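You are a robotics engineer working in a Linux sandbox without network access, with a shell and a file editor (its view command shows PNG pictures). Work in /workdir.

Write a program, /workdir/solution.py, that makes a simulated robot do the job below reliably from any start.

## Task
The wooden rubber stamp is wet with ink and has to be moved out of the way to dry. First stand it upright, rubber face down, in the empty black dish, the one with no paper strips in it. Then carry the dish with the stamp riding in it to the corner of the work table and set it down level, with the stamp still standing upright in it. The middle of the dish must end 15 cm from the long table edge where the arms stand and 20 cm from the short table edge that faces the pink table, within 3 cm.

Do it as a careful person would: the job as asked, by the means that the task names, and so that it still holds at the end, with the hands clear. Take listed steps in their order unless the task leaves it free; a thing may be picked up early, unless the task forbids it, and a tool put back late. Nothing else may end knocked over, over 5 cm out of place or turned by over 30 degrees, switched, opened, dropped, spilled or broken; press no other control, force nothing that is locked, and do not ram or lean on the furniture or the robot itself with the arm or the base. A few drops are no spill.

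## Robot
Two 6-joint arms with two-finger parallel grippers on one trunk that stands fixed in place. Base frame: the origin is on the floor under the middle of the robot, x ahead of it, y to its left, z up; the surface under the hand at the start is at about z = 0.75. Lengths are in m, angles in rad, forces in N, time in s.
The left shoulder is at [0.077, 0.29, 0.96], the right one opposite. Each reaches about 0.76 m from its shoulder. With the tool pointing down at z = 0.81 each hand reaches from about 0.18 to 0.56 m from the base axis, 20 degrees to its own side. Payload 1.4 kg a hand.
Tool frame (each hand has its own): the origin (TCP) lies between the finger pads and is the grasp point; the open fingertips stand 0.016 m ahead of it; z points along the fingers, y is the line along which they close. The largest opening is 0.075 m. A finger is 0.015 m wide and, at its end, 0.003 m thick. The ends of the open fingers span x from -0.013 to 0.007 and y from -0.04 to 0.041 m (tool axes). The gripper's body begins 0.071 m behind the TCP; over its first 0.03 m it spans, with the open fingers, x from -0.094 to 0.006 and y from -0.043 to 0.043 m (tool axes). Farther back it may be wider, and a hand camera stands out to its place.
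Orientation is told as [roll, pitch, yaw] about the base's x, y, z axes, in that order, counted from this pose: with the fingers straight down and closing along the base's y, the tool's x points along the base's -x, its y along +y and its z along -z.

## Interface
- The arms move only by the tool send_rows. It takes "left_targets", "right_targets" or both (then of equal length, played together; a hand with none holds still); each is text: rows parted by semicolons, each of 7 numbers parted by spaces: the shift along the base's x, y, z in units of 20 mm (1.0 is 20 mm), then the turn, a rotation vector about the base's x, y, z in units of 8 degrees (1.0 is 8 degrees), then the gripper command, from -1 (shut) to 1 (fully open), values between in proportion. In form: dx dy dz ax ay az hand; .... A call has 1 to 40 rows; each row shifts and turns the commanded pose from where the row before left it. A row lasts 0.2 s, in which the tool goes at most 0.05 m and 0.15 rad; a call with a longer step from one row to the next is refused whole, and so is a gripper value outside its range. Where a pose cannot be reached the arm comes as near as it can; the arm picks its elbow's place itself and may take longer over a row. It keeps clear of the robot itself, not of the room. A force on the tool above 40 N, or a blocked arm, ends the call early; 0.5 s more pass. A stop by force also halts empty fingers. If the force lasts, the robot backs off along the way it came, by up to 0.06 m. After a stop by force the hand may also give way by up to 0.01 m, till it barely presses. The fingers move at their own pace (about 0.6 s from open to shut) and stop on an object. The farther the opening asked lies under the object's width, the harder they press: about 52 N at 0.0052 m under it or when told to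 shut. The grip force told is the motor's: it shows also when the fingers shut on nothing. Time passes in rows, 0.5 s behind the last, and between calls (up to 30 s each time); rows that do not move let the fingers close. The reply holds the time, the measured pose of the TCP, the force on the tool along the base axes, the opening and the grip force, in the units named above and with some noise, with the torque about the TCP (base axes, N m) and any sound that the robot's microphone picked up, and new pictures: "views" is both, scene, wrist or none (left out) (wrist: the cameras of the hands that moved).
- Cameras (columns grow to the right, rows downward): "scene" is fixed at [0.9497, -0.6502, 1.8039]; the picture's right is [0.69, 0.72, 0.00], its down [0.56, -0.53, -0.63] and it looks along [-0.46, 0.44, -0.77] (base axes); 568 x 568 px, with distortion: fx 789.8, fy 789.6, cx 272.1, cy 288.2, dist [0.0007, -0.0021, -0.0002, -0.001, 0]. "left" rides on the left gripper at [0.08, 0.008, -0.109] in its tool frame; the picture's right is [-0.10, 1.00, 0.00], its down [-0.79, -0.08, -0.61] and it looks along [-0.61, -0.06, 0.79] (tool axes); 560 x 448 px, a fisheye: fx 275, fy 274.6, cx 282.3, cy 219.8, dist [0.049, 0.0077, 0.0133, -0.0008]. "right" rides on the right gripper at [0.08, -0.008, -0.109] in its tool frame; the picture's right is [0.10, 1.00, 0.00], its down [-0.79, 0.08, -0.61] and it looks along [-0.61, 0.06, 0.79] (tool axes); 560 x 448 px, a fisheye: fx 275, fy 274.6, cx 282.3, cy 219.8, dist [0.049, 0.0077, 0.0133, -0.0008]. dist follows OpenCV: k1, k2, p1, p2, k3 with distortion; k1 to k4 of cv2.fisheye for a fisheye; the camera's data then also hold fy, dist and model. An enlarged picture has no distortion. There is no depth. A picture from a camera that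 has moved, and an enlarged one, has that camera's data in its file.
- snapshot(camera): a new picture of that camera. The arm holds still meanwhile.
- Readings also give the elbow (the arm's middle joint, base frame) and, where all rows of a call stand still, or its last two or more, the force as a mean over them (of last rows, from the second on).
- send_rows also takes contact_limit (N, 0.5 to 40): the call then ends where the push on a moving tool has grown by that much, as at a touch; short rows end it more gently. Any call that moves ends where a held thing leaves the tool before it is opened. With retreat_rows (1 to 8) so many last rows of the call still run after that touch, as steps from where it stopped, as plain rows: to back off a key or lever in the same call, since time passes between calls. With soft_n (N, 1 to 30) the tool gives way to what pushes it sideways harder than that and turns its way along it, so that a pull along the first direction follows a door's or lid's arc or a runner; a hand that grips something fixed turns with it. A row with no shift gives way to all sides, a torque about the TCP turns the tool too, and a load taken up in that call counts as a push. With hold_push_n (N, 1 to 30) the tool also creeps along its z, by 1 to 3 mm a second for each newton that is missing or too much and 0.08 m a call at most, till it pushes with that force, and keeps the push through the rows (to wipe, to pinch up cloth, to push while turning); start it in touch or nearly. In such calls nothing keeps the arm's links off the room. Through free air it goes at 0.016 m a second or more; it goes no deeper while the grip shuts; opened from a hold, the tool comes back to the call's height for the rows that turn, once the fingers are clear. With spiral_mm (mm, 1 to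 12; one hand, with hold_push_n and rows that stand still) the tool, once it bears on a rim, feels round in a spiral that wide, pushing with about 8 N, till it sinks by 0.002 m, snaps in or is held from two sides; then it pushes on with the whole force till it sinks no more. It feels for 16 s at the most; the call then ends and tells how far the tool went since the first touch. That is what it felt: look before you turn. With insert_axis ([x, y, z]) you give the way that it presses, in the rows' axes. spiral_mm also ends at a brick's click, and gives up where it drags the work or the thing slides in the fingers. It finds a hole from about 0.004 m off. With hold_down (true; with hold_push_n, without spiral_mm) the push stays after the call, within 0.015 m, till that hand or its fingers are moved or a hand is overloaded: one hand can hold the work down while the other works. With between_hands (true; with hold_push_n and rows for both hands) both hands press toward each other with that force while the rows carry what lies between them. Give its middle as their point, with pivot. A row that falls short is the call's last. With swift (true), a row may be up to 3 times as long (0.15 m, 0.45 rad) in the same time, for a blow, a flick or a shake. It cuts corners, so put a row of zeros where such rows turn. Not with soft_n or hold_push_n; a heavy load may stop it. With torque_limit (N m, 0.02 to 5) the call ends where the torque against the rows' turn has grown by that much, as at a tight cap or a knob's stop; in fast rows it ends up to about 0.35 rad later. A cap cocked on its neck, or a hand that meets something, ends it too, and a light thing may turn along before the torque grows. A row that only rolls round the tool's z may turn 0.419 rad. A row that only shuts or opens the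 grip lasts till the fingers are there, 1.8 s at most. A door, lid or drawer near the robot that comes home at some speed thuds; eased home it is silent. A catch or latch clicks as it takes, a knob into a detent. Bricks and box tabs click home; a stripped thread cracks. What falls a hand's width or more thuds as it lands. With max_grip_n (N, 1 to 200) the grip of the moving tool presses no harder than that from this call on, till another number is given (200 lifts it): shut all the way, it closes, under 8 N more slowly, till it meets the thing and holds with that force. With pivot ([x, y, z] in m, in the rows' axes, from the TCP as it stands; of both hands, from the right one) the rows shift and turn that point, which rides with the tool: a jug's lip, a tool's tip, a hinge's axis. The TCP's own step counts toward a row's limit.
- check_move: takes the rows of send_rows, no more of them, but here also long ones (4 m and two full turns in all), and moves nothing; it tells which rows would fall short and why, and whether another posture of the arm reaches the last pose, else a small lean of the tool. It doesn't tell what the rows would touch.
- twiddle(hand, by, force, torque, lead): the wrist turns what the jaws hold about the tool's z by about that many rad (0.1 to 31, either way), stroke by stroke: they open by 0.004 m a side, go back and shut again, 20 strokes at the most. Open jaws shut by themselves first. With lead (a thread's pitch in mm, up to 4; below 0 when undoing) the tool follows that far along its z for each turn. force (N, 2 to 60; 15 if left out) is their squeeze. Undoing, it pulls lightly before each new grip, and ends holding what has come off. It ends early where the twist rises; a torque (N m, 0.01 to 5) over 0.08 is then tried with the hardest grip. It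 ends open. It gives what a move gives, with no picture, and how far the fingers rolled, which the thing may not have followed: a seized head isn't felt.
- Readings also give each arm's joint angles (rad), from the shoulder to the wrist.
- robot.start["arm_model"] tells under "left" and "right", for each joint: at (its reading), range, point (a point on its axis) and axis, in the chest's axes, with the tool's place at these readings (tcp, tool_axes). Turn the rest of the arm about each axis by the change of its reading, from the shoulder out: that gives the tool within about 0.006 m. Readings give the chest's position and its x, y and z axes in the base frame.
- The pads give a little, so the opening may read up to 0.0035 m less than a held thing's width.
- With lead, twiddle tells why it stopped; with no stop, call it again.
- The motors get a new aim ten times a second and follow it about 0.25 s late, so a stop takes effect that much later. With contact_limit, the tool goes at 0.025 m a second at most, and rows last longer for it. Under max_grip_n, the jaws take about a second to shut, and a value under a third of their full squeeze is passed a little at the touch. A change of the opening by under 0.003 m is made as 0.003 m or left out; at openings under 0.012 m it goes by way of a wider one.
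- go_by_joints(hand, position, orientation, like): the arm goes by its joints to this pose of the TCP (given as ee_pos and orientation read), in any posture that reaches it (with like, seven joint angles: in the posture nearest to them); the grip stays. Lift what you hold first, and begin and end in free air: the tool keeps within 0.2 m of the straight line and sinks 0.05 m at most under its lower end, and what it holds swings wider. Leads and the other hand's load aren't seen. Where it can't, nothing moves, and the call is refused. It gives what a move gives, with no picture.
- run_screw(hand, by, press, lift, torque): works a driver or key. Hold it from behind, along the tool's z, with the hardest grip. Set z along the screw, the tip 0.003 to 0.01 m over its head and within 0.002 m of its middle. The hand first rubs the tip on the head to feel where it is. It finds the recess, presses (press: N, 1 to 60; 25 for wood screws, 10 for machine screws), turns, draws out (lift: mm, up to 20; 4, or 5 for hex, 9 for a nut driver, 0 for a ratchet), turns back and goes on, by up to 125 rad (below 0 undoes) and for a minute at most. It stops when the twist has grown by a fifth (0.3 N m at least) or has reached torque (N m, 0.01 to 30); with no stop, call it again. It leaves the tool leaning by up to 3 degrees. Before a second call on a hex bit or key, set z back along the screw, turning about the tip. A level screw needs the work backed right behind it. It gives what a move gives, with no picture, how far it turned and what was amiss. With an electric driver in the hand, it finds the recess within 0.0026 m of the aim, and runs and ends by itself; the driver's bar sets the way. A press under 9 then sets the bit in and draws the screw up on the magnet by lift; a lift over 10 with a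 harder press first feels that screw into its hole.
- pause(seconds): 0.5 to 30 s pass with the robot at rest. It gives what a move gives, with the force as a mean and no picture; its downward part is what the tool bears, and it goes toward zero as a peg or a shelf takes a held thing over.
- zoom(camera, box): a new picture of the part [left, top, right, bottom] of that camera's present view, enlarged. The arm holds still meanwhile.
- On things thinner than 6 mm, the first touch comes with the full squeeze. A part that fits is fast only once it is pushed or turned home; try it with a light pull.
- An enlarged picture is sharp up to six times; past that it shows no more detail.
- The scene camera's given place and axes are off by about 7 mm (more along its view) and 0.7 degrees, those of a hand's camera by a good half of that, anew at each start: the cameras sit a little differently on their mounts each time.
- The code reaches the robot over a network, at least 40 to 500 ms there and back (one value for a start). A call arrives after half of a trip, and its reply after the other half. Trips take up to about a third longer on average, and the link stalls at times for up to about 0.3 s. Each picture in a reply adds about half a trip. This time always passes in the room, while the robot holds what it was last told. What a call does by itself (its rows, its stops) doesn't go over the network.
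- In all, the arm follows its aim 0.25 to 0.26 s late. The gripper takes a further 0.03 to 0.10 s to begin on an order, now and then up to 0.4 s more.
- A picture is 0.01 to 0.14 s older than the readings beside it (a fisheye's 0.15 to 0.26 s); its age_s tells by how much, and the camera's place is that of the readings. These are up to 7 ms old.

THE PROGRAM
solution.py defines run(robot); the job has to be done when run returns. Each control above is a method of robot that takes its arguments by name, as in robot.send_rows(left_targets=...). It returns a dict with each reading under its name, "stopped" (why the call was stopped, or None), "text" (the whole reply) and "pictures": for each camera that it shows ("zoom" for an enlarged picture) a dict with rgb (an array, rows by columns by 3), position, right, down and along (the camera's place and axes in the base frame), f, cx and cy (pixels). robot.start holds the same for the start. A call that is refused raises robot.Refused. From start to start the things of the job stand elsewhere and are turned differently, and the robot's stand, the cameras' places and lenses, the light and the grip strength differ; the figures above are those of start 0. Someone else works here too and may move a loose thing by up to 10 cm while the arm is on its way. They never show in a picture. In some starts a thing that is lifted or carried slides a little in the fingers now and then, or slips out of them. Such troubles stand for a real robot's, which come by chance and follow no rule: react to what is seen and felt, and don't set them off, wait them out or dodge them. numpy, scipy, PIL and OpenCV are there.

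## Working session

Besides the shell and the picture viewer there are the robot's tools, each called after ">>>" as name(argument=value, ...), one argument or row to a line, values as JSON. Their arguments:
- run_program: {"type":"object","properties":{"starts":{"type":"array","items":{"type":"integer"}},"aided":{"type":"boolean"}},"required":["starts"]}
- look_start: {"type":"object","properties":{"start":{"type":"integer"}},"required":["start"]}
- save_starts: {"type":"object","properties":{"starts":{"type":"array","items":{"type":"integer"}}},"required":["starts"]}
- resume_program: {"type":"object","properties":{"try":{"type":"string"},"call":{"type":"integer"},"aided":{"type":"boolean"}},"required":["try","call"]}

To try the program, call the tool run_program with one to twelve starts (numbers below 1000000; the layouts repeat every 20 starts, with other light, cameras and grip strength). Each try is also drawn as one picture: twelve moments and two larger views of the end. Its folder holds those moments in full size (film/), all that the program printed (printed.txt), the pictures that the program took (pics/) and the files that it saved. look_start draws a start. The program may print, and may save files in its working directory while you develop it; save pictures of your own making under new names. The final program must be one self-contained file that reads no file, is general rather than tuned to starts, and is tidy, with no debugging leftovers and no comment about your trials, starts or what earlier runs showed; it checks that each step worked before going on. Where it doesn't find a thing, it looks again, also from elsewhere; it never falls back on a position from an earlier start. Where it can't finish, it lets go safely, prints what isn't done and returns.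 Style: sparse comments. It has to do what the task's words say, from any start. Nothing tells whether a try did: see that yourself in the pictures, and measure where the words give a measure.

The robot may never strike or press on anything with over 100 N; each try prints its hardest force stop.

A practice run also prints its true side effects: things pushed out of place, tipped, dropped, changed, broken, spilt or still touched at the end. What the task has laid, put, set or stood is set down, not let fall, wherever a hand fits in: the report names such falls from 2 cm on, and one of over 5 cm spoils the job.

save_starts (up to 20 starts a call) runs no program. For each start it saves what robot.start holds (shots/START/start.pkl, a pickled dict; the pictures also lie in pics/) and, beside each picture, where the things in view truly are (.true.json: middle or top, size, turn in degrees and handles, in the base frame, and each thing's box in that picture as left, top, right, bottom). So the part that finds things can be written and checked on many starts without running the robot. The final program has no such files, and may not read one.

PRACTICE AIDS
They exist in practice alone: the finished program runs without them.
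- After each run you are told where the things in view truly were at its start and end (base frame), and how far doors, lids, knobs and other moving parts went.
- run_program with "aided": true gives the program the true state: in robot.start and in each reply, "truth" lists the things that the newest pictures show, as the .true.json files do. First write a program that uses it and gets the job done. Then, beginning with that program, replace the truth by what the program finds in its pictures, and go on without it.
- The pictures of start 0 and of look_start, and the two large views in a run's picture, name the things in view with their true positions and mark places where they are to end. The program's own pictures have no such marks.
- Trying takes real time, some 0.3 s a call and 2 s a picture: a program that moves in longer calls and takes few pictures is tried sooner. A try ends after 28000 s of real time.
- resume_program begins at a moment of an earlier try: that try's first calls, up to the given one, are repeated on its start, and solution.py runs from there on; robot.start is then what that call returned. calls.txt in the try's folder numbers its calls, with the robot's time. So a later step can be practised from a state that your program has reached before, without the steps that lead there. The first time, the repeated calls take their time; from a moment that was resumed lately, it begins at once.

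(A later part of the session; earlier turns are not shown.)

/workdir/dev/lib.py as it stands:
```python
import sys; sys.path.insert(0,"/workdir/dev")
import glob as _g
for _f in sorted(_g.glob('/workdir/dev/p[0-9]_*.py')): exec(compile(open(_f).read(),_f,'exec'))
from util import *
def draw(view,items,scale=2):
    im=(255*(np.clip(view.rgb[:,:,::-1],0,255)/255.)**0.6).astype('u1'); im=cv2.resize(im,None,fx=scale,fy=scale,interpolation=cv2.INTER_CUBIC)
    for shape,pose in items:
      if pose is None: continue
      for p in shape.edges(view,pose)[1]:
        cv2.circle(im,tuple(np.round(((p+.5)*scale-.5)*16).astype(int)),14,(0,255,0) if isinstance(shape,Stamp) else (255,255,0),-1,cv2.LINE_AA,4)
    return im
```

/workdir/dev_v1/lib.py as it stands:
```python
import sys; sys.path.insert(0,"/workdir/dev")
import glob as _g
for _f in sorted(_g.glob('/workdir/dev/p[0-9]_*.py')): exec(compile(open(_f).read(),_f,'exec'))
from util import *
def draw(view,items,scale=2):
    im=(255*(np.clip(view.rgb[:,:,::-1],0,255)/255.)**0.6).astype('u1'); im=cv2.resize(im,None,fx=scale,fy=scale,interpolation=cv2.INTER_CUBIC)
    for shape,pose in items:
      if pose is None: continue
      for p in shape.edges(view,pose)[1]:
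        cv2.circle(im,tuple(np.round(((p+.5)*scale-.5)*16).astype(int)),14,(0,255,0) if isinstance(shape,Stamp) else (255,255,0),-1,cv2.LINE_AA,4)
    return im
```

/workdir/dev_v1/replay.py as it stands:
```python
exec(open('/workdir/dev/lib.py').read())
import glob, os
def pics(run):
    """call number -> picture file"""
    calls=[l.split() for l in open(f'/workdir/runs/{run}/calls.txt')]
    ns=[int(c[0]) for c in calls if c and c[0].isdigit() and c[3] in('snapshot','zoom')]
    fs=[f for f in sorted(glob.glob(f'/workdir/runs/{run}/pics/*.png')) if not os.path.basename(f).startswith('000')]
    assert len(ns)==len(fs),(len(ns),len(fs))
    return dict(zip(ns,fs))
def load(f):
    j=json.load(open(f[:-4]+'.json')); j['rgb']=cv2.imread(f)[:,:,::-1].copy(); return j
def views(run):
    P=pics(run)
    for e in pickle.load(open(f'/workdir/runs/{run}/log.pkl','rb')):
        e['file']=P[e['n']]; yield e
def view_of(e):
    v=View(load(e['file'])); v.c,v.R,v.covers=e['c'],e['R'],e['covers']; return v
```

View /workdir/runs/024_start1003/film.png

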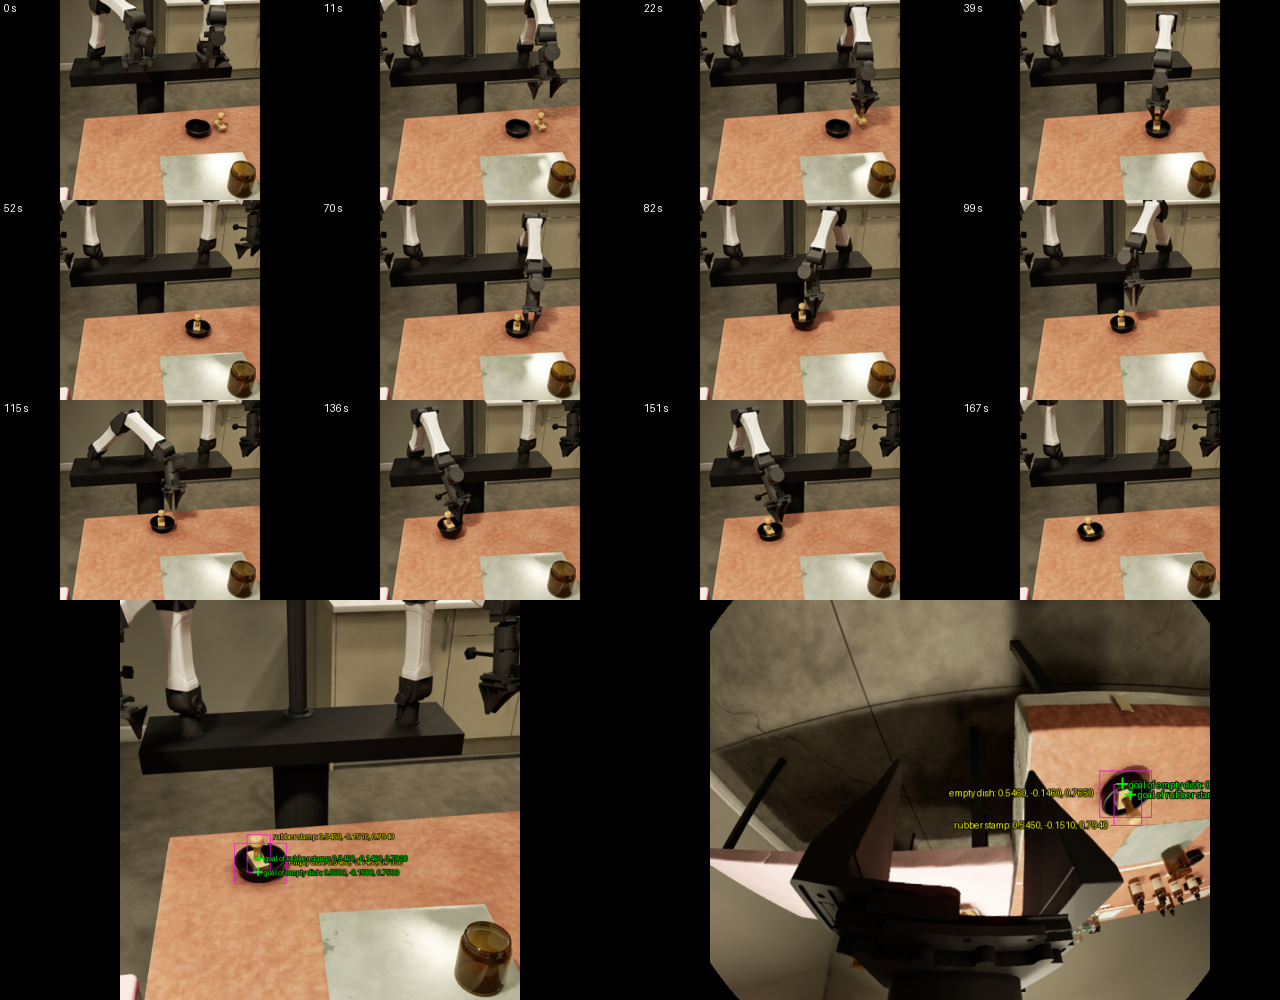

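View /workdir/runs/025_start2016/film.png

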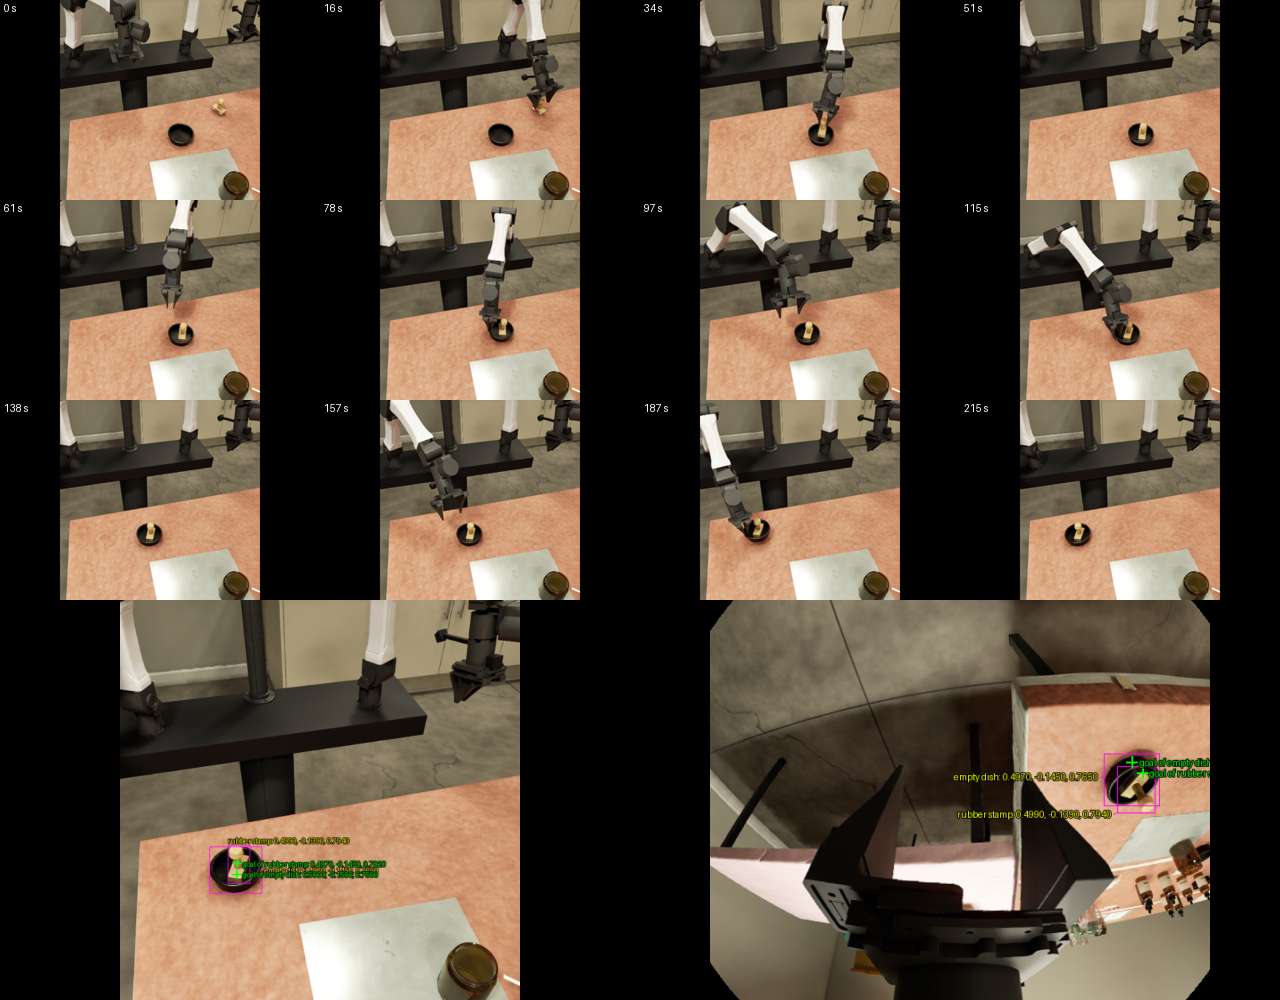

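```bash
cd /workdir && cp solution.py dev/final_v2.py && ls runs/025_start2016 && for s in 2010 2016; do echo == $s; grep -n -i -B3 -A3 'left the tool' runs/025_start$s/calls.txt | cut -c1-260; done; head -5 runs/025_start2016/calls.txt | cut -c1-260
```

```text
calls.txt
film
film.png
pics
printed.txt
solution.py
== 2010
== 2016
1 1.6 s send_rows
2 4.9 s send_rows
3 5.0 s snapshot
4 5.3 s zoom
5 5.5 s zoom
```

>>> run_program(
  starts=[30400,31421,32442,33463,34484,35505,36526,37547,38568,39589,40610,41631],
)

```text
start 30400: the program ran to its end; ended at 133 s after 103 calls; force stops 0; side effects: none; picture: runs/026_start30400/film.png
truly, at the start (base frame, m): rubber stamp middle [0.394, 0.181, 0.789], turned -153.0 degrees; empty dish middle [0.481, -0.045, 0.765], turned -94.0 degrees; work table corner by the pink table top [0.43, -0.25, 0.75], turned -90.0 degrees
truly, at the end (base frame, m): rubber stamp middle [0.448, -0.254, 0.794], turned -169.0 degrees; empty dish middle [0.448, -0.248, 0.765], turned -116.0 degrees; work table corner by the pink table top [0.43, -0.25, 0.75], turned -90.0 degrees
Done: the stamp stands in the dish, and the dish at the corner.

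start 31421: the program ran to its end; ended at 188 s after 138 calls; force stops 0; side effects: none; picture: runs/026_start31421/film.png
truly, at the start (base frame, m): rubber stamp middle [0.523, 0.149, 0.789], turned -69.0 degrees; empty dish middle [0.529, -0.001, 0.765], turned 174.0 degrees; work table corner by the pink table top [0.53, -0.2, 0.75], turned -90.0 degrees
truly, at the end (base frame, m): rubber stamp middle [0.548, -0.209, 0.794], turned -137.0 degrees; empty dish middle [0.546, -0.203, 0.765], turned 164.0 degrees; work table corner by the pink table top [0.53, -0.2, 0.75], turned -90.0 degrees
Looking again: the dish is sliding out of the fingers.
Done: the stamp stands in the dish, and the dish at the corner.

start 32442: the program ran to its end; ended at 180 s after 136 calls; force stops 0; side effects: none; picture: runs/026_start32442/film.png
truly, at the start (base frame, m): rubber stamp middle [0.487, 0.137, 0.789], turned 169.0 degrees; empty dish middle [0.376, 0.053, 0.765], turned -97.0 degrees; work table corner by the pink table top [0.43, -0.2, 0.75], turned -90.0 degrees
truly, at the end (base frame, m): rubber stamp middle [0.445, -0.206, 0.794], turned -165.0 degrees; empty dish middle [0.444, -0.2, 0.765], turned -113.0 degrees; work table corner by the pink table top [0.43, -0.2, 0.75], turned -90.0 degrees
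truly, parts that move: spray button slides from 0 (shut) to 4 (open) mm: -0 at the start, -0 to -0 on the way, -0 at the end
Done: the stamp stands in the dish, and the dish at the corner.

start 33463: the program ran to its end; ended at 215 s after 134 calls; force stops 0; side effects: none; picture: runs/026_start33463/film.png
truly, at the start (base frame, m): rubber stamp middle [0.554, 0.242, 0.789], turned 15.0 degrees; empty dish middle [0.563, 0.141, 0.765], turned 16.0 degrees; work table corner by the pink table top [0.53, -0.15, 0.75], turned -90.0 degrees
truly, at the end (base frame, m): rubber stamp middle [0.548, -0.15, 0.794], turned -22.0 degrees; empty dish middle [0.545, -0.156, 0.765], turned 13.0 degrees; work table corner by the pink table top [0.53, -0.15, 0.75], turned -90.0 degrees
truly, parts that move: spray button slides from 0 (shut) to 4 (open) mm: -0 at the start, -0 to -0 on the way, -0 at the end
Done: the stamp stands in the dish, and the dish at the corner.

start 34484: the program ran to its end; ended at 189 s after 137 calls; force stops 0; side effects: none; picture: runs/026_start34484/film.png
truly, at the start (base frame, m): rubber stamp middle [0.538, 0.189, 0.789], turned 60.0 degrees; empty dish middle [0.53, 0.088, 0.765], turned 3.0 degrees; work table corner by the pink table top [0.48, -0.15, 0.75], turned -90.0 degrees
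truly, at the end (base frame, m): rubber stamp middle [0.5, -0.138, 0.794], turned 27.0 degrees; empty dish middle [0.503, -0.146, 0.765], turned 10.0 degrees; work table corner by the pink table top [0.48, -0.15, 0.75], turned -90.0 degrees
truly, parts that move: spray button slides from 0 (shut) to 4 (open) mm: -0 at the start, -0 to -0 on the way, -0 at the end
Done: the stamp stands in the dish, and the dish at the corner.

start 35505: the program ran to its end; ended at 129 s after 106 calls; force stops 0; side effects: none; picture: runs/026_start35505/film.png
truly, at the start (base frame, m): rubber stamp middle [0.371, 0.182, 0.789], turned -59.0 degrees; empty dish middle [0.495, 0.046, 0.765], turned -7.0 degrees; work table corner by the pink table top [0.43, -0.25, 0.75], turned -90.0 degrees
truly, at the end (base frame, m): rubber stamp middle [0.454, -0.249, 0.794], turned -157.0 degrees; empty dish middle [0.448, -0.242, 0.765], turned -39.0 degrees; work table corner by the pink table top [0.43, -0.25, 0.75], turned -90.0 degrees
truly, parts that move: spray button slides from 0 (shut) to 4 (open) mm: -0 at the start, -0 to -0 on the way, -0 at the end
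Done: the stamp stands in the dish, and the dish at the corner.

start 36526: the program ran to its end; ended at 149 s after 108 calls; force stops 0; side effects: none; picture: runs/026_start36526/film.png
truly, at the start (base frame, m): rubber stamp middle [0.504, 0.276, 0.789], turned 101.0 degrees; empty dish middle [0.522, 0.039, 0.765], turned -48.0 degrees; work table corner by the pink table top [0.53, -0.2, 0.75], turned -90.0 degrees
truly, at the end (base frame, m): rubber stamp middle [0.541, -0.214, 0.794], turned 23.0 degrees; empty dish middle [0.54, -0.211, 0.765], turned -75.0 degrees; work table corner by the pink table top [0.53, -0.2, 0.75], turned -90.0 degrees
truly, parts that move: spray button slides from 0 (shut) to 4 (open) mm: -0 at the start, -0 to -0 on the way, -0 at the end
Done: the stamp stands in the dish, and the dish at the corner.

start 37547: the program ran to its end; ended at 115 s after 93 calls; force stops 0; side effects: none; picture: runs/026_start37547/film.png
truly, at the start (base frame, m): rubber stamp middle [0.525, 0.187, 0.789], turned -2.0 degrees; empty dish middle [0.41, 0.073, 0.765], turned 172.0 degrees; work table corner by the pink table top [0.48, -0.15, 0.75], turned -90.0 degrees
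truly, at the end (base frame, m): rubber stamp middle [0.493, -0.152, 0.794], turned 7.0 degrees; empty dish middle [0.498, -0.159, 0.765], turned 140.0 degrees; work table corner by the pink table top [0.48, -0.15, 0.75], turned -90.0 degrees
truly, parts that move: spray button slides from 0 (shut) to 4 (open) mm: -0 at the start, -0 to -0 on the way, -0 at the end
Done: the stamp stands in the dish, and the dish at the corner.

start 38568: the program ran to its end; ended at 120 s after 90 calls; force stops 0; side effects: none; picture: runs/026_start38568/film.png
truly, at the start (base frame, m): rubber stamp middle [0.429, 0.18, 0.789], turned 22.0 degrees; empty dish middle [0.367, 0.027, 0.765], turned 119.0 degrees; work table corner by the pink table top [0.43, -0.2, 0.75], turned -90.0 degrees
truly, at the end (base frame, m): rubber stamp middle [0.439, -0.205, 0.794], turned 8.0 degrees; empty dish middle [0.438, -0.197, 0.765], turned 82.0 degrees; work table corner by the pink table top [0.43, -0.2, 0.75], turned -90.0 degrees
Done: the stamp stands in the dish, and the dish at the corner.

start 39589: the program ran to its end; ended at 157 s after 93 calls; force stops 0; side effects: none; picture: runs/026_start39589/film.png
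truly, at the start (base frame, m): rubber stamp middle [0.505, 0.261, 0.789], turned -55.0 degrees; empty dish middle [0.554, 0.076, 0.765], turned -131.0 degrees; work table corner by the pink table top [0.48, -0.2, 0.75], turned -90.0 degrees
truly, at the end (base frame, m): rubber stamp middle [0.503, -0.189, 0.794], turned -142.0 degrees; empty dish middle [0.502, -0.186, 0.765], turned -172.0 degrees; work table corner by the pink table top [0.48, -0.2, 0.75], turned -90.0 degrees
truly, parts that move: spray button slides from 0 (shut) to 4 (open) mm: -0 at the start, -0 to -0 on the way, -0 at the end
Done: the stamp stands in the dish, and the dish at the corner.

start 40610: the program ran to its end; ended at 124 s after 83 calls; force stops 0; side effects: none; picture: runs/026_start40610/film.png
truly, at the start (base frame, m): rubber stamp middle [0.486, 0.101, 0.789], turned 18.0 degrees; empty dish middle [0.544, 0.003, 0.765], turned 86.0 degrees; work table corner by the pink table top [0.48, -0.2, 0.75], turned -90.0 degrees
truly, at the end (base frame, m): rubber stamp middle [0.493, -0.198, 0.794], turned 7.0 degrees; empty dish middle [0.495, -0.193, 0.765], turned 65.0 degrees; work table corner by the pink table top [0.48, -0.2, 0.75], turned -90.0 degrees
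Done: the stamp stands in the dish, and the dish at the corner.

start 41631: the program ran to its end; ended at 160 s after 99 calls; force stops 0; side effects: none; picture: runs/026_start41631/film.png
truly, at the start (base frame, m): rubber stamp middle [0.432, 0.248, 0.789], turned -90.0 degrees; empty dish middle [0.513, 0.143, 0.765], turned 85.0 degrees; work table corner by the pink table top [0.48, -0.15, 0.75], turned -90.0 degrees
truly, at the end (base frame, m): rubber stamp middle [0.5, -0.145, 0.794], turned -75.0 degrees; empty dish middle [0.497, -0.148, 0.765], turned 40.0 degrees; work table corner by the pink table top [0.48, -0.15, 0.75], turned -90.0 degrees
Done: the stamp stands in the dish, and the dish at the corner.
```

>>> run_program(
  starts=[52652,53673,54694,55715,56736,57757,58778,59799,60803,61828,62851,63876],
)

```text
start 52652: the program ran to its end; ended at 223 s after 149 calls; force stops 0; side effects: none; picture: runs/027_start52652/film.png
truly, at the start (base frame, m): rubber stamp middle [0.549, 0.357, 0.789], turned -150.0 degrees; empty dish middle [0.515, 0.071, 0.765], turned -165.0 degrees; work table corner by the pink table top [0.48, -0.15, 0.75], turned -90.0 degrees
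truly, at the end (base frame, m): rubber stamp middle [0.504, -0.144, 0.794], turned -135.0 degrees; empty dish middle [0.498, -0.138, 0.765], turned -167.0 degrees; work table corner by the pink table top [0.48, -0.15, 0.75], turned -90.0 degrees
truly, parts that move: spray button slides from 0 (shut) to 4 (open) mm: -0 at the start, -0 to -0 on the way, -0 at the end
Looking again: the right arm stopped in row 8 (right hand): the held thing left the tool; the commanded pose is now the measured one.
Looking again: the right arm stopped in row 4 (right hand): the held thing left the tool; the commanded pose is now the measured one.
Done: the stamp stands in the dish, and the dish at the corner.

start 53673: the program ran to its end; ended at 223 s after 155 calls; force stops 0; side effects: none; picture: runs/027_start53673/film.png
truly, at the start (base frame, m): rubber stamp middle [0.431, 0.273, 0.789], turned 26.0 degrees; empty dish middle [0.514, 0.113, 0.765], turned -23.0 degrees; work table corner by the pink table top [0.48, -0.2, 0.75], turned -90.0 degrees
truly, at the end (base frame, m): rubber stamp middle [0.503, -0.204, 0.794], turned 2.0 degrees; empty dish middle [0.502, -0.196, 0.765], turned -65.0 degrees; work table corner by the pink table top [0.48, -0.2, 0.75], turned -90.0 degrees
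Looking again: the right arm stopped in row 9 (right hand): the held thing left the tool; the commanded pose is now the measured one.
Looking again: the right arm stopped in row 8 (right hand): the held thing left the tool; the commanded pose is now the measured one.
Done: the stamp stands in the dish, and the dish at the corner.

start 54694: the program ran to its end; ended at 124 s after 98 calls; force stops 0; side effects: none; picture: runs/027_start54694/film.png
truly, at the start (base frame, m): rubber stamp middle [0.506, 0.322, 0.789], turned 54.0 degrees; empty dish middle [0.496, 0.044, 0.765], turned 72.0 degrees; work table corner by the pink table top [0.43, -0.15, 0.75], turned -90.0 degrees
truly, at the end (base frame, m): rubber stamp middle [0.448, -0.145, 0.794], turned 22.0 degrees; empty dish middle [0.449, -0.151, 0.765], turned 71.0 degrees; work table corner by the pink table top [0.43, -0.15, 0.75], turned -90.0 degrees
truly, parts that move: spray button slides from 0 (shut) to 4 (open) mm: -0 at the start, -0 to -0 on the way, -0 at the end
Done: the stamp stands in the dish, and the dish at the corner.

start 55715: the program ran to its end; ended at 196 s after 160 calls; force stops 0; side effects: none; picture: runs/027_start55715/film.png
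truly, at the start (base frame, m): rubber stamp middle [0.407, 0.204, 0.789], turned 166.0 degrees; empty dish middle [0.478, 0.011, 0.765], turned 176.0 degrees; work table corner by the pink table top [0.43, -0.2, 0.75], turned -90.0 degrees
truly, at the end (base frame, m): rubber stamp middle [0.441, -0.191, 0.794], turned -144.0 degrees; empty dish middle [0.446, -0.196, 0.765], turned -169.0 degrees; work table corner by the pink table top [0.43, -0.2, 0.75], turned -90.0 degrees
truly, parts that move: spray button slides from 0 (shut) to 4 (open) mm: -0 at the start, -0 to -0 on the way, -0 at the end
Looking again: a thing that should stand flat is tilted.
Looking again: the right arm stopped in row 10 (right hand): the held thing left the tool; the commanded pose is now the measured one.
Done: the stamp stands in the dish, and the dish at the corner.

start 56736: the program ran to its end; ended at 150 s after 92 calls; force stops 0; side effects: none; picture: runs/027_start56736/film.png
truly, at the start (base frame, m): rubber stamp middle [0.46, 0.339, 0.789], turned 28.0 degrees; empty dish middle [0.562, 0.112, 0.765], turned 106.0 degrees; work table corner by the pink table top [0.48, -0.15, 0.75], turned -90.0 degrees
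truly, at the end (base frame, m): rubber stamp middle [0.505, -0.146, 0.794], turned -56.0 degrees; empty dish middle [0.499, -0.148, 0.765], turned 72.0 degrees; work table corner by the pink table top [0.48, -0.15, 0.75], turned -90.0 degrees
truly, parts that move: spray button slides from 0 (shut) to 4 (open) mm: -0 at the start, -0 to -0 on the way, -0 at the end
Done: the stamp stands in the dish, and the dish at the corner.

start 57757: the program ran to its end; ended at 164 s after 97 calls; force stops 0; side effects: none; picture: runs/027_start57757/film.png
truly, at the start (base frame, m): rubber stamp middle [0.493, 0.198, 0.789], turned -165.0 degrees; empty dish middle [0.446, 0.006, 0.765], turned 63.0 degrees; work table corner by the pink table top [0.43, -0.25, 0.75], turned -90.0 degrees
truly, at the end (base frame, m): rubber stamp middle [0.445, -0.232, 0.794], turned 180.0 degrees; empty dish middle [0.446, -0.241, 0.765], turned 27.0 degrees; work table corner by the pink table top [0.43, -0.25, 0.75], turned -90.0 degrees
truly, parts that move: spray button slides from 0 (shut) to 4 (open) mm: -0 at the start, -0 to -0 on the way, -0 at the end
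Done: the stamp stands in the dish, and the dish at the corner.

start 58778: the program ran to its end; ended at 165 s after 106 calls; force stops 0; side effects: none; picture: runs/027_start58778/film.png
truly, at the start (base frame, m): rubber stamp middle [0.516, 0.392, 0.789], turned -122.0 degrees; empty dish middle [0.38, 0.095, 0.765], turned 47.0 degrees; work table corner by the pink table top [0.43, -0.15, 0.75], turned -90.0 degrees
truly, at the end (base frame, m): rubber stamp middle [0.444, -0.152, 0.794], turned -158.0 degrees; empty dish middle [0.442, -0.147, 0.765], turned 18.0 degrees; work table corner by the pink table top [0.43, -0.15, 0.75], turned -90.0 degrees
truly, parts that move: spray button slides from 0 (shut) to 4 (open) mm: -0 at the start, -0 to -0 on the way, -0 at the end
Done: the stamp stands in the dish, and the dish at the corner.

start 59799: the program ran to its end; ended at 137 s after 96 calls; force stops 0; side effects: none; picture: runs/027_start59799/film.png
truly, at the start (base frame, m): rubber stamp middle [0.577, 0.227, 0.789], turned -169.0 degrees; empty dish middle [0.449, 0.11, 0.765], turned -81.0 degrees; work table corner by the pink table top [0.48, -0.2, 0.75], turned -90.0 degrees
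truly, at the end (base frame, m): rubber stamp middle [0.492, -0.207, 0.794], turned 177.0 degrees; empty dish middle [0.492, -0.202, 0.765], turned -118.0 degrees; work table corner by the pink table top [0.48, -0.2, 0.75], turned -90.0 degrees
truly, parts that move: spray button slides from 0 (shut) to 4 (open) mm: -0 at the start, -0 to -0 on the way, -0 at the end
Done: the stamp stands in the dish, and the dish at the corner.

start 60803: the program ran to its end; ended at 219 s after 155 calls; force stops 0; side effects: none; picture: runs/027_start60803/film.png
truly, at the start (base frame, m): rubber stamp middle [0.554, 0.242, 0.789], turned 15.0 degrees; empty dish middle [0.563, 0.141, 0.765], turned 16.0 degrees; work table corner by the pink table top [0.53, -0.15, 0.75], turned -90.0 degrees
truly, at the end (base frame, m): rubber stamp middle [0.553, -0.147, 0.794], turned -33.0 degrees; empty dish middle [0.548, -0.153, 0.765], turned -1.0 degrees; work table corner by the pink table top [0.53, -0.15, 0.75], turned -90.0 degrees
truly, parts that move: spray button slides from 0 (shut) to 4 (open) mm: -0 at the start, -0 to -0 on the way, -0 at the end
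Looking again: the right arm stopped in row 7 (right hand): the held thing left the tool; the commanded pose is now the measured one.
Done: the stamp stands in the dish, and the dish at the corner.

start 61828: the program ran to its end; ended at 116 s after 92 calls; force stops 0; side effects: none; picture: runs/027_start61828/film.png
truly, at the start (base frame, m): rubber stamp middle [0.429, 0.18, 0.789], turned 22.0 degrees; empty dish middle [0.367, 0.027, 0.765], turned 119.0 degrees; work table corner by the pink table top [0.43, -0.2, 0.75], turned -90.0 degrees; metal sheet middle [0.729, 0.062, 0.751], turned -93.0 degrees
truly, at the end (base frame, m): rubber stamp middle [0.44, -0.2, 0.794], turned 8.0 degrees; empty dish middle [0.442, -0.197, 0.765], turned 81.0 degrees; work table corner by the pink table top [0.43, -0.2, 0.75], turned -90.0 degrees
Done: the stamp stands in the dish, and the dish at the corner.

start 62851: the program ran to its end; ended at 119 s after 95 calls; force stops 0; side effects: none; picture: runs/027_start62851/film.png
truly, at the start (base frame, m): rubber stamp middle [0.432, 0.248, 0.789], turned -90.0 degrees; empty dish middle [0.513, 0.143, 0.765], turned 85.0 degrees; work table corner by the pink table top [0.48, -0.15, 0.75], turned -90.0 degrees
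truly, at the end (base frame, m): rubber stamp middle [0.497, -0.141, 0.794], turned -149.0 degrees; empty dish middle [0.497, -0.147, 0.765], turned 74.0 degrees; work table corner by the pink table top [0.48, -0.15, 0.75], turned -90.0 degrees
Done: the stamp stands in the dish, and the dish at the corner.

start 63876: the program ran to its end; ended at 162 s after 112 calls; force stops 0; side effects: none; picture: runs/027_start63876/film.png
truly, at the start (base frame, m): rubber stamp middle [0.46, 0.339, 0.789], turned 28.0 degrees; empty dish middle [0.562, 0.112, 0.765], turned 106.0 degrees; work table corner by the pink table top [0.48, -0.15, 0.75], turned -90.0 degrees
truly, at the end (base frame, m): rubber stamp middle [0.503, -0.156, 0.794], turned -5.0 degrees; empty dish middle [0.505, -0.151, 0.765], turned 107.0 degrees; work table corner by the pink table top [0.48, -0.15, 0.75], turned -90.0 degrees
truly, parts that move: spray button slides from 0 (shut) to 4 (open) mm: -0 at the start, -0 to -0 on the way, -0 at the end
Done: the stamp stands in the dish, and the dish at the corner.
```

View /workdir/runs/027_start55715/film.png

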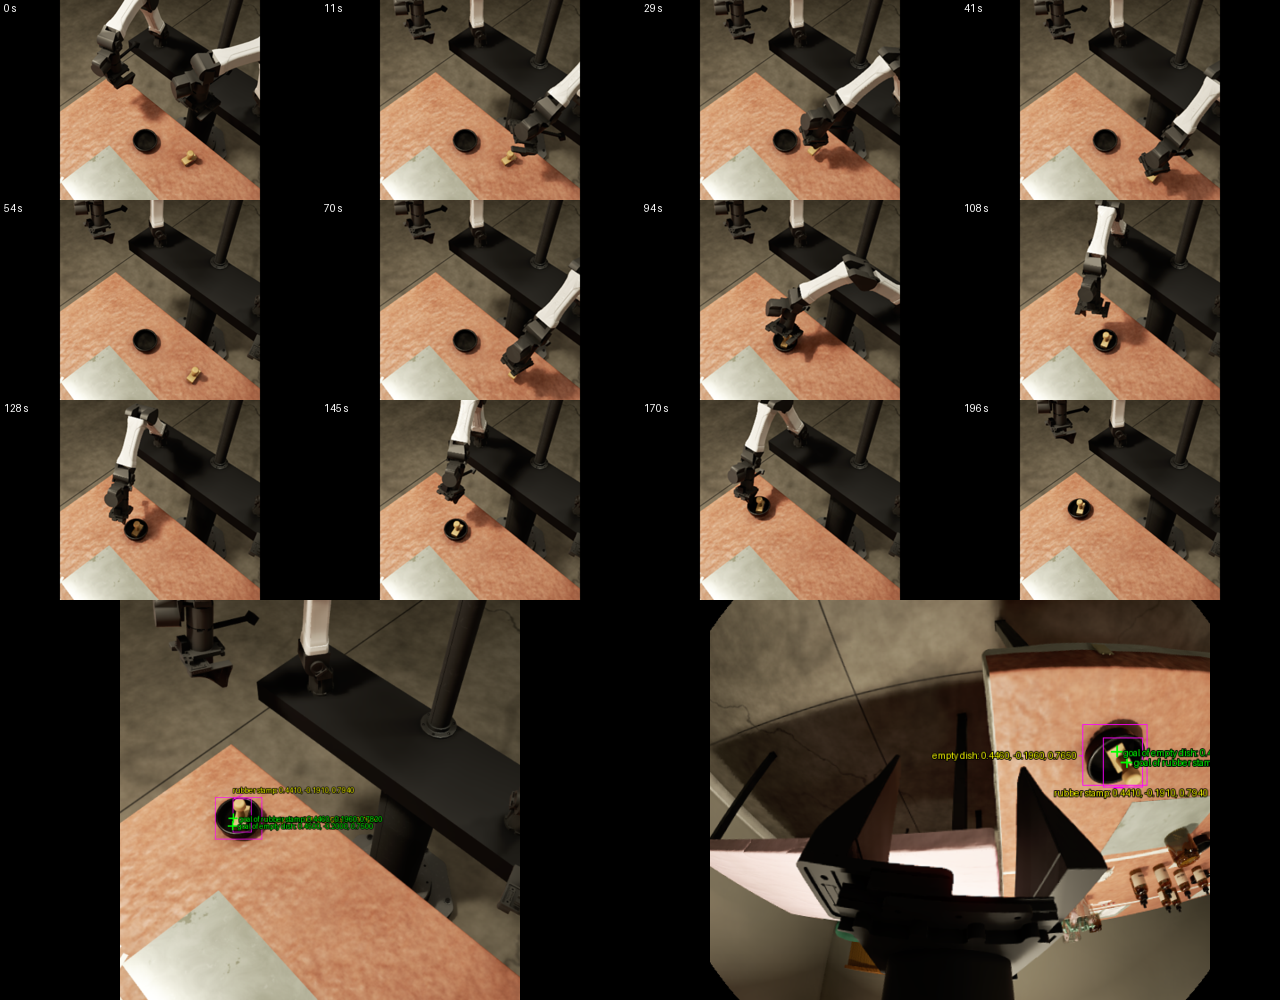

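View /workdir/runs/026_start32442/film.png

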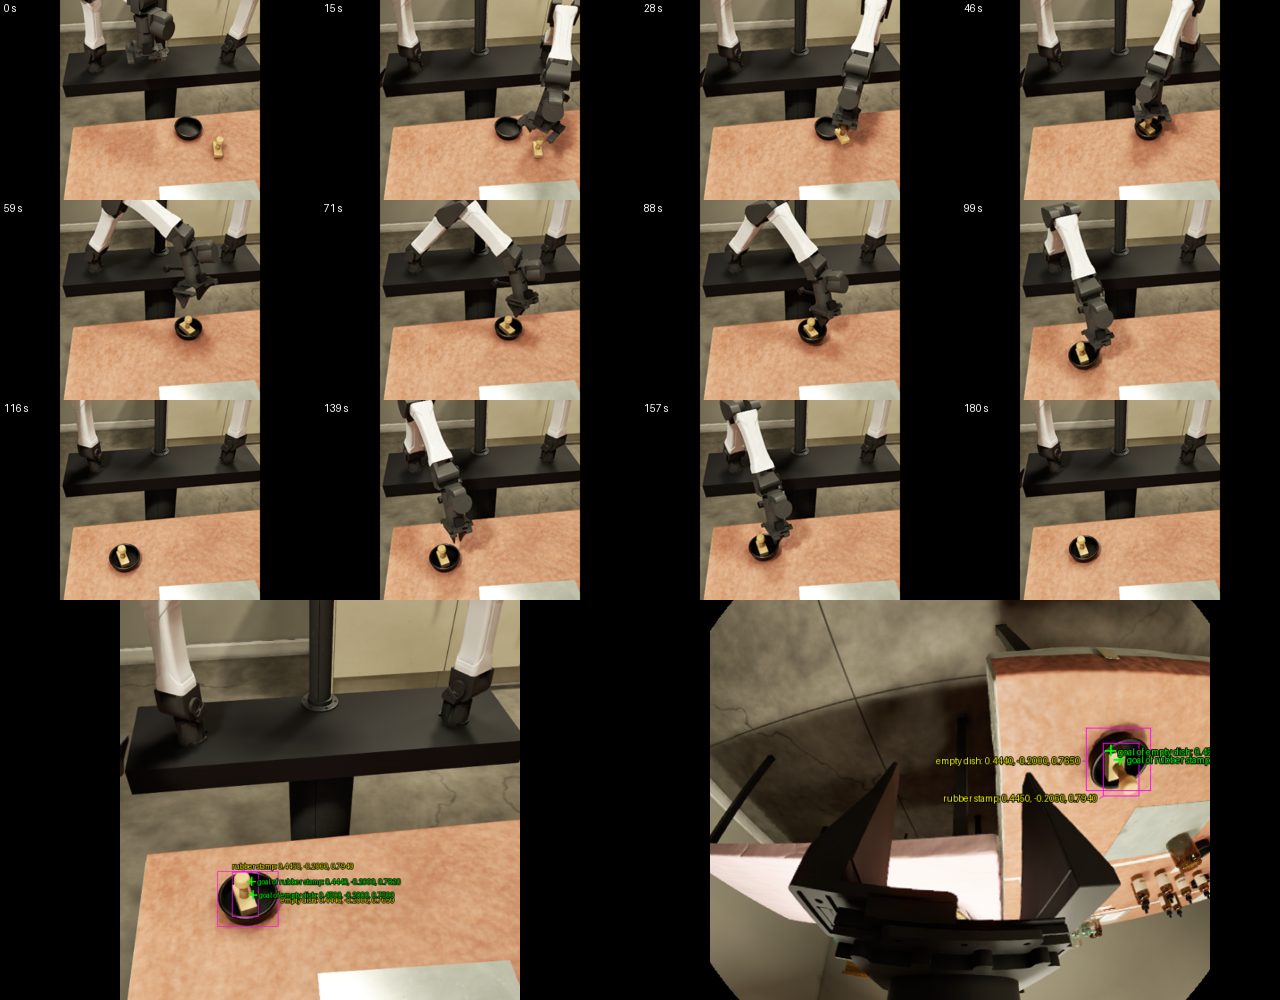

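```bash
cd /workdir && ls runs/027_start55715/pics | grep png | tr '\n' ' '; echo; awk '{printf "%s:%s:%s ", $1,$2,substr($4,1,4)}' runs/027_start55715/calls.txt
```

```text
000_left.png 000_right.png 000_scene.png 004_scene.png 005_zoom.png 006_zoom.png 010_left.png 012_left.png 019_left.png 022_left.png 025_left.png 028_left.png 030_scene.png 053_scene.png 054_zoom.png 055_zoom.png 059_left.png 061_left.png 065_left.png 067_left.png 071_left.png 073_left.png 076_left.png 078_left.png 080_left.png 083_left.png 085_left.png 088_left.png 100_left.png 104_scene.png 105_zoom.png 109_right.png 113_right.png 116_right.png 119_right.png 121_right.png 126_right.png 134_scene.png 135_zoom.png 138_right.png 146_right.png 151_right.png 154_right.png 156_right.png 161_right.png 163_right.png 165_right.png 182_scene.png 183_zoom.png 186_right.png 
1:2.8:send 2:5.3:send 3:5.4:snap 4:5.6:zoom 5:5.8:zoom 6:10.1:send 7:11.5:send 8:11.5:snap 9:14.1:send 10:14.2:snap 11:15.9:send 12:17.0:send 13:17.9:send 14:18.9:send 15:19.8:send 16:19.9:snap 17:23.4:send 18:23.4:snap 19:25.3:send 20:26.3:send 21:26.3:snap 22:28.8:send 23:28.9:snap 24:30.1:send 25:30.1:snap 26:31.6:send 27:32.9:send 28:34.3:send 29:35.6:send 30:37.0:send 31:38.5:send 32:39.5:send 33:40.5:send 34:41.4:send 35:42.4:send 36:43.3:send 37:44.3:send 38:45.2:send 39:46.2:send 40:47.9:send 41:49.7:send 42:51.4:send 43:54.0:send 44:54.0:snap 45:54.3:zoom 46:54.4:zoom 47:57.9:send 48:59.2:send 49:59.2:snap 50:61.9:send 51:61.9:snap 52:63.6:send 53:64.6:send 54:64.7:snap 55:68.3:send 56:68.4:snap 57:70.2:send 58:71.4:send 59:71.4:snap 60:73.9:send 61:73.9:snap 62:76.4:send 63:76.4:snap 64:79.1:send 65:79.1:snap 66:81.0:send 67:81.1:snap 68:82.2:send 69:82.2:snap 70:83.5:send 71:83.5:snap 72:84.8:send 73:85.8:send 74:85.8:snap 75:86.9:send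 76:87.9:send 77:88.8:send 78:89.8:send 79:90.8:send 80:91.7:send 81:92.7:send 82:94.4:send 83:96.6:send 84:96.6:snap 85:97.9:send 86:101.9:send 87:101.9:snap 88:102.2:zoom 89:106.6:send 90:108.0:send 91:108.0:snap 92:110.3:send 93:112.4:send 94:113.4:send 95:113.4:snap 96:115.1:send 97:115.2:snap 98:116.8:send 99:117.8:send 100:117.9:snap 101:119.8:send 102:119.8:snap 103:121.4:send 104:123.0:send 105:124.1:send 106:124.2:snap 107:127.0:send 108:128.5:paus 109:130.1:send 110:132.2:send 111:135.8:send 112:135.8:snap 113:136.0:zoom 114:140.1:send 115:142.2:send 116:142.3:snap 117:145.2:send 118:147.4:send 119:148.3:send 120:149.3:send 121:150.3:send 122:151.2:send 123:151.3:snap 124:153.0:send 125:153.9:send 126:154.9:send 127:154.9:snap 128:156.4:send 129:157.4:send 130:157.4:snap 131:159.7:send 132:159.8:snap 133:161.4:send 134:162.9:send 135:164.1:send 136:164.1:snap 137:166.6:send 138:166.6:snap 139:168.9:send 140:168.9:snap 141:170.2:send 142:171.3:send 143:172.3:send 144:173.2:send 145:174.2:send 146:175.1:send 147:176.1:send 148:177.0:send 149:178.0:send 150:180.0:send 151:182.1:send 152:184.3:send 153:185.2:send 154:188.0:send 155:188.0:snap 156:188.3:zoom 157:191.2:send 158:193.4:send 159:193.4:snap 160:196.0:send 
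```

```bash
cd /workdir && python3 - <<'E'
from PIL import Image
d='runs/027_start55715/pics/'
ims=[Image.open(d+n+'_left.png') for n in ('022','025','028','078')]
W=Image.new('RGB',(1120,896))
for i,m in enumerate(ims): W.paste(m,((i%2)*560,(i//2)*448))
W.save('pics/m55715.png')
E
cat dev/replay.py
```

```text
exec(open('/workdir/dev/lib.py').read())
import glob, os, re
def pics(run):
    """call number -> picture file"""
    calls=[l.split() for l in open(f'/workdir/runs/{run}/calls.txt')]
    ns=[int(c[0]) for c in calls if c and c[0].isdigit() and c[3] in('snapshot','zoom')]
    fs=[f for f in sorted(glob.glob(f'/workdir/runs/{run}/pics/*.png')) if not os.path.basename(f).startswith('000')]
    if len(fs)==len(ns)+1:
        n=int(re.search(r'#(\d+) PREPARED',open(f'/workdir/runs/{run}/debug.txt').read())[1]); ns=sorted(ns+[n])
    assert len(ns)==len(fs),(len(ns),len(fs))
    return dict(zip(ns,fs))
def load(f):
    j=json.load(open(f[:-4]+'.json')); j['rgb']=cv2.imread(f)[:,:,::-1].copy(); return j
def views(run):
    P=pics(run)
    for e in pickle.load(open(f'/workdir/runs/{run}/log.pkl','rb')):
        e['file']=P[e['n']]; yield e
def view_of(e):
    v=View(load(e['file'])); v.c,v.R,v.covers=e['c'],e['R'],e['covers']; return v
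MOUNT={'left':(np.array([0.08,0.008,-0.109]),np.array([[-0.10,1,0],[-0.79,-0.08,-0.61],[-0.61,-0.06,0.79]])),
       'right':(np.array([0.08,-0.008,-0.109]),np.array([[0.10,1,0],[-0.79,0.08,-0.61],[-0.61,0.06,0.79]]))}
def hand_view(f,width=0.075):
    v=View(load(f)); c,A=MOUNT['left' if 'left' in os.path.basename(f) else 'right']; u,_,vt=np.linalg.svd(A); A=u@vt
    R=v.R.T@A; tool=Pose(v.c-R@c,R)
    parts=[finger(width,side,FINGER[k:k+2]) for side in(-1,1) for k in range(3)]; parts.append(box((-0.094,0.008),(-0.07,0.07),(-0.046,-0.12)))
    v.covers=[(v.hull(placed(p,tool)),0.002) for p in parts]; return v
```

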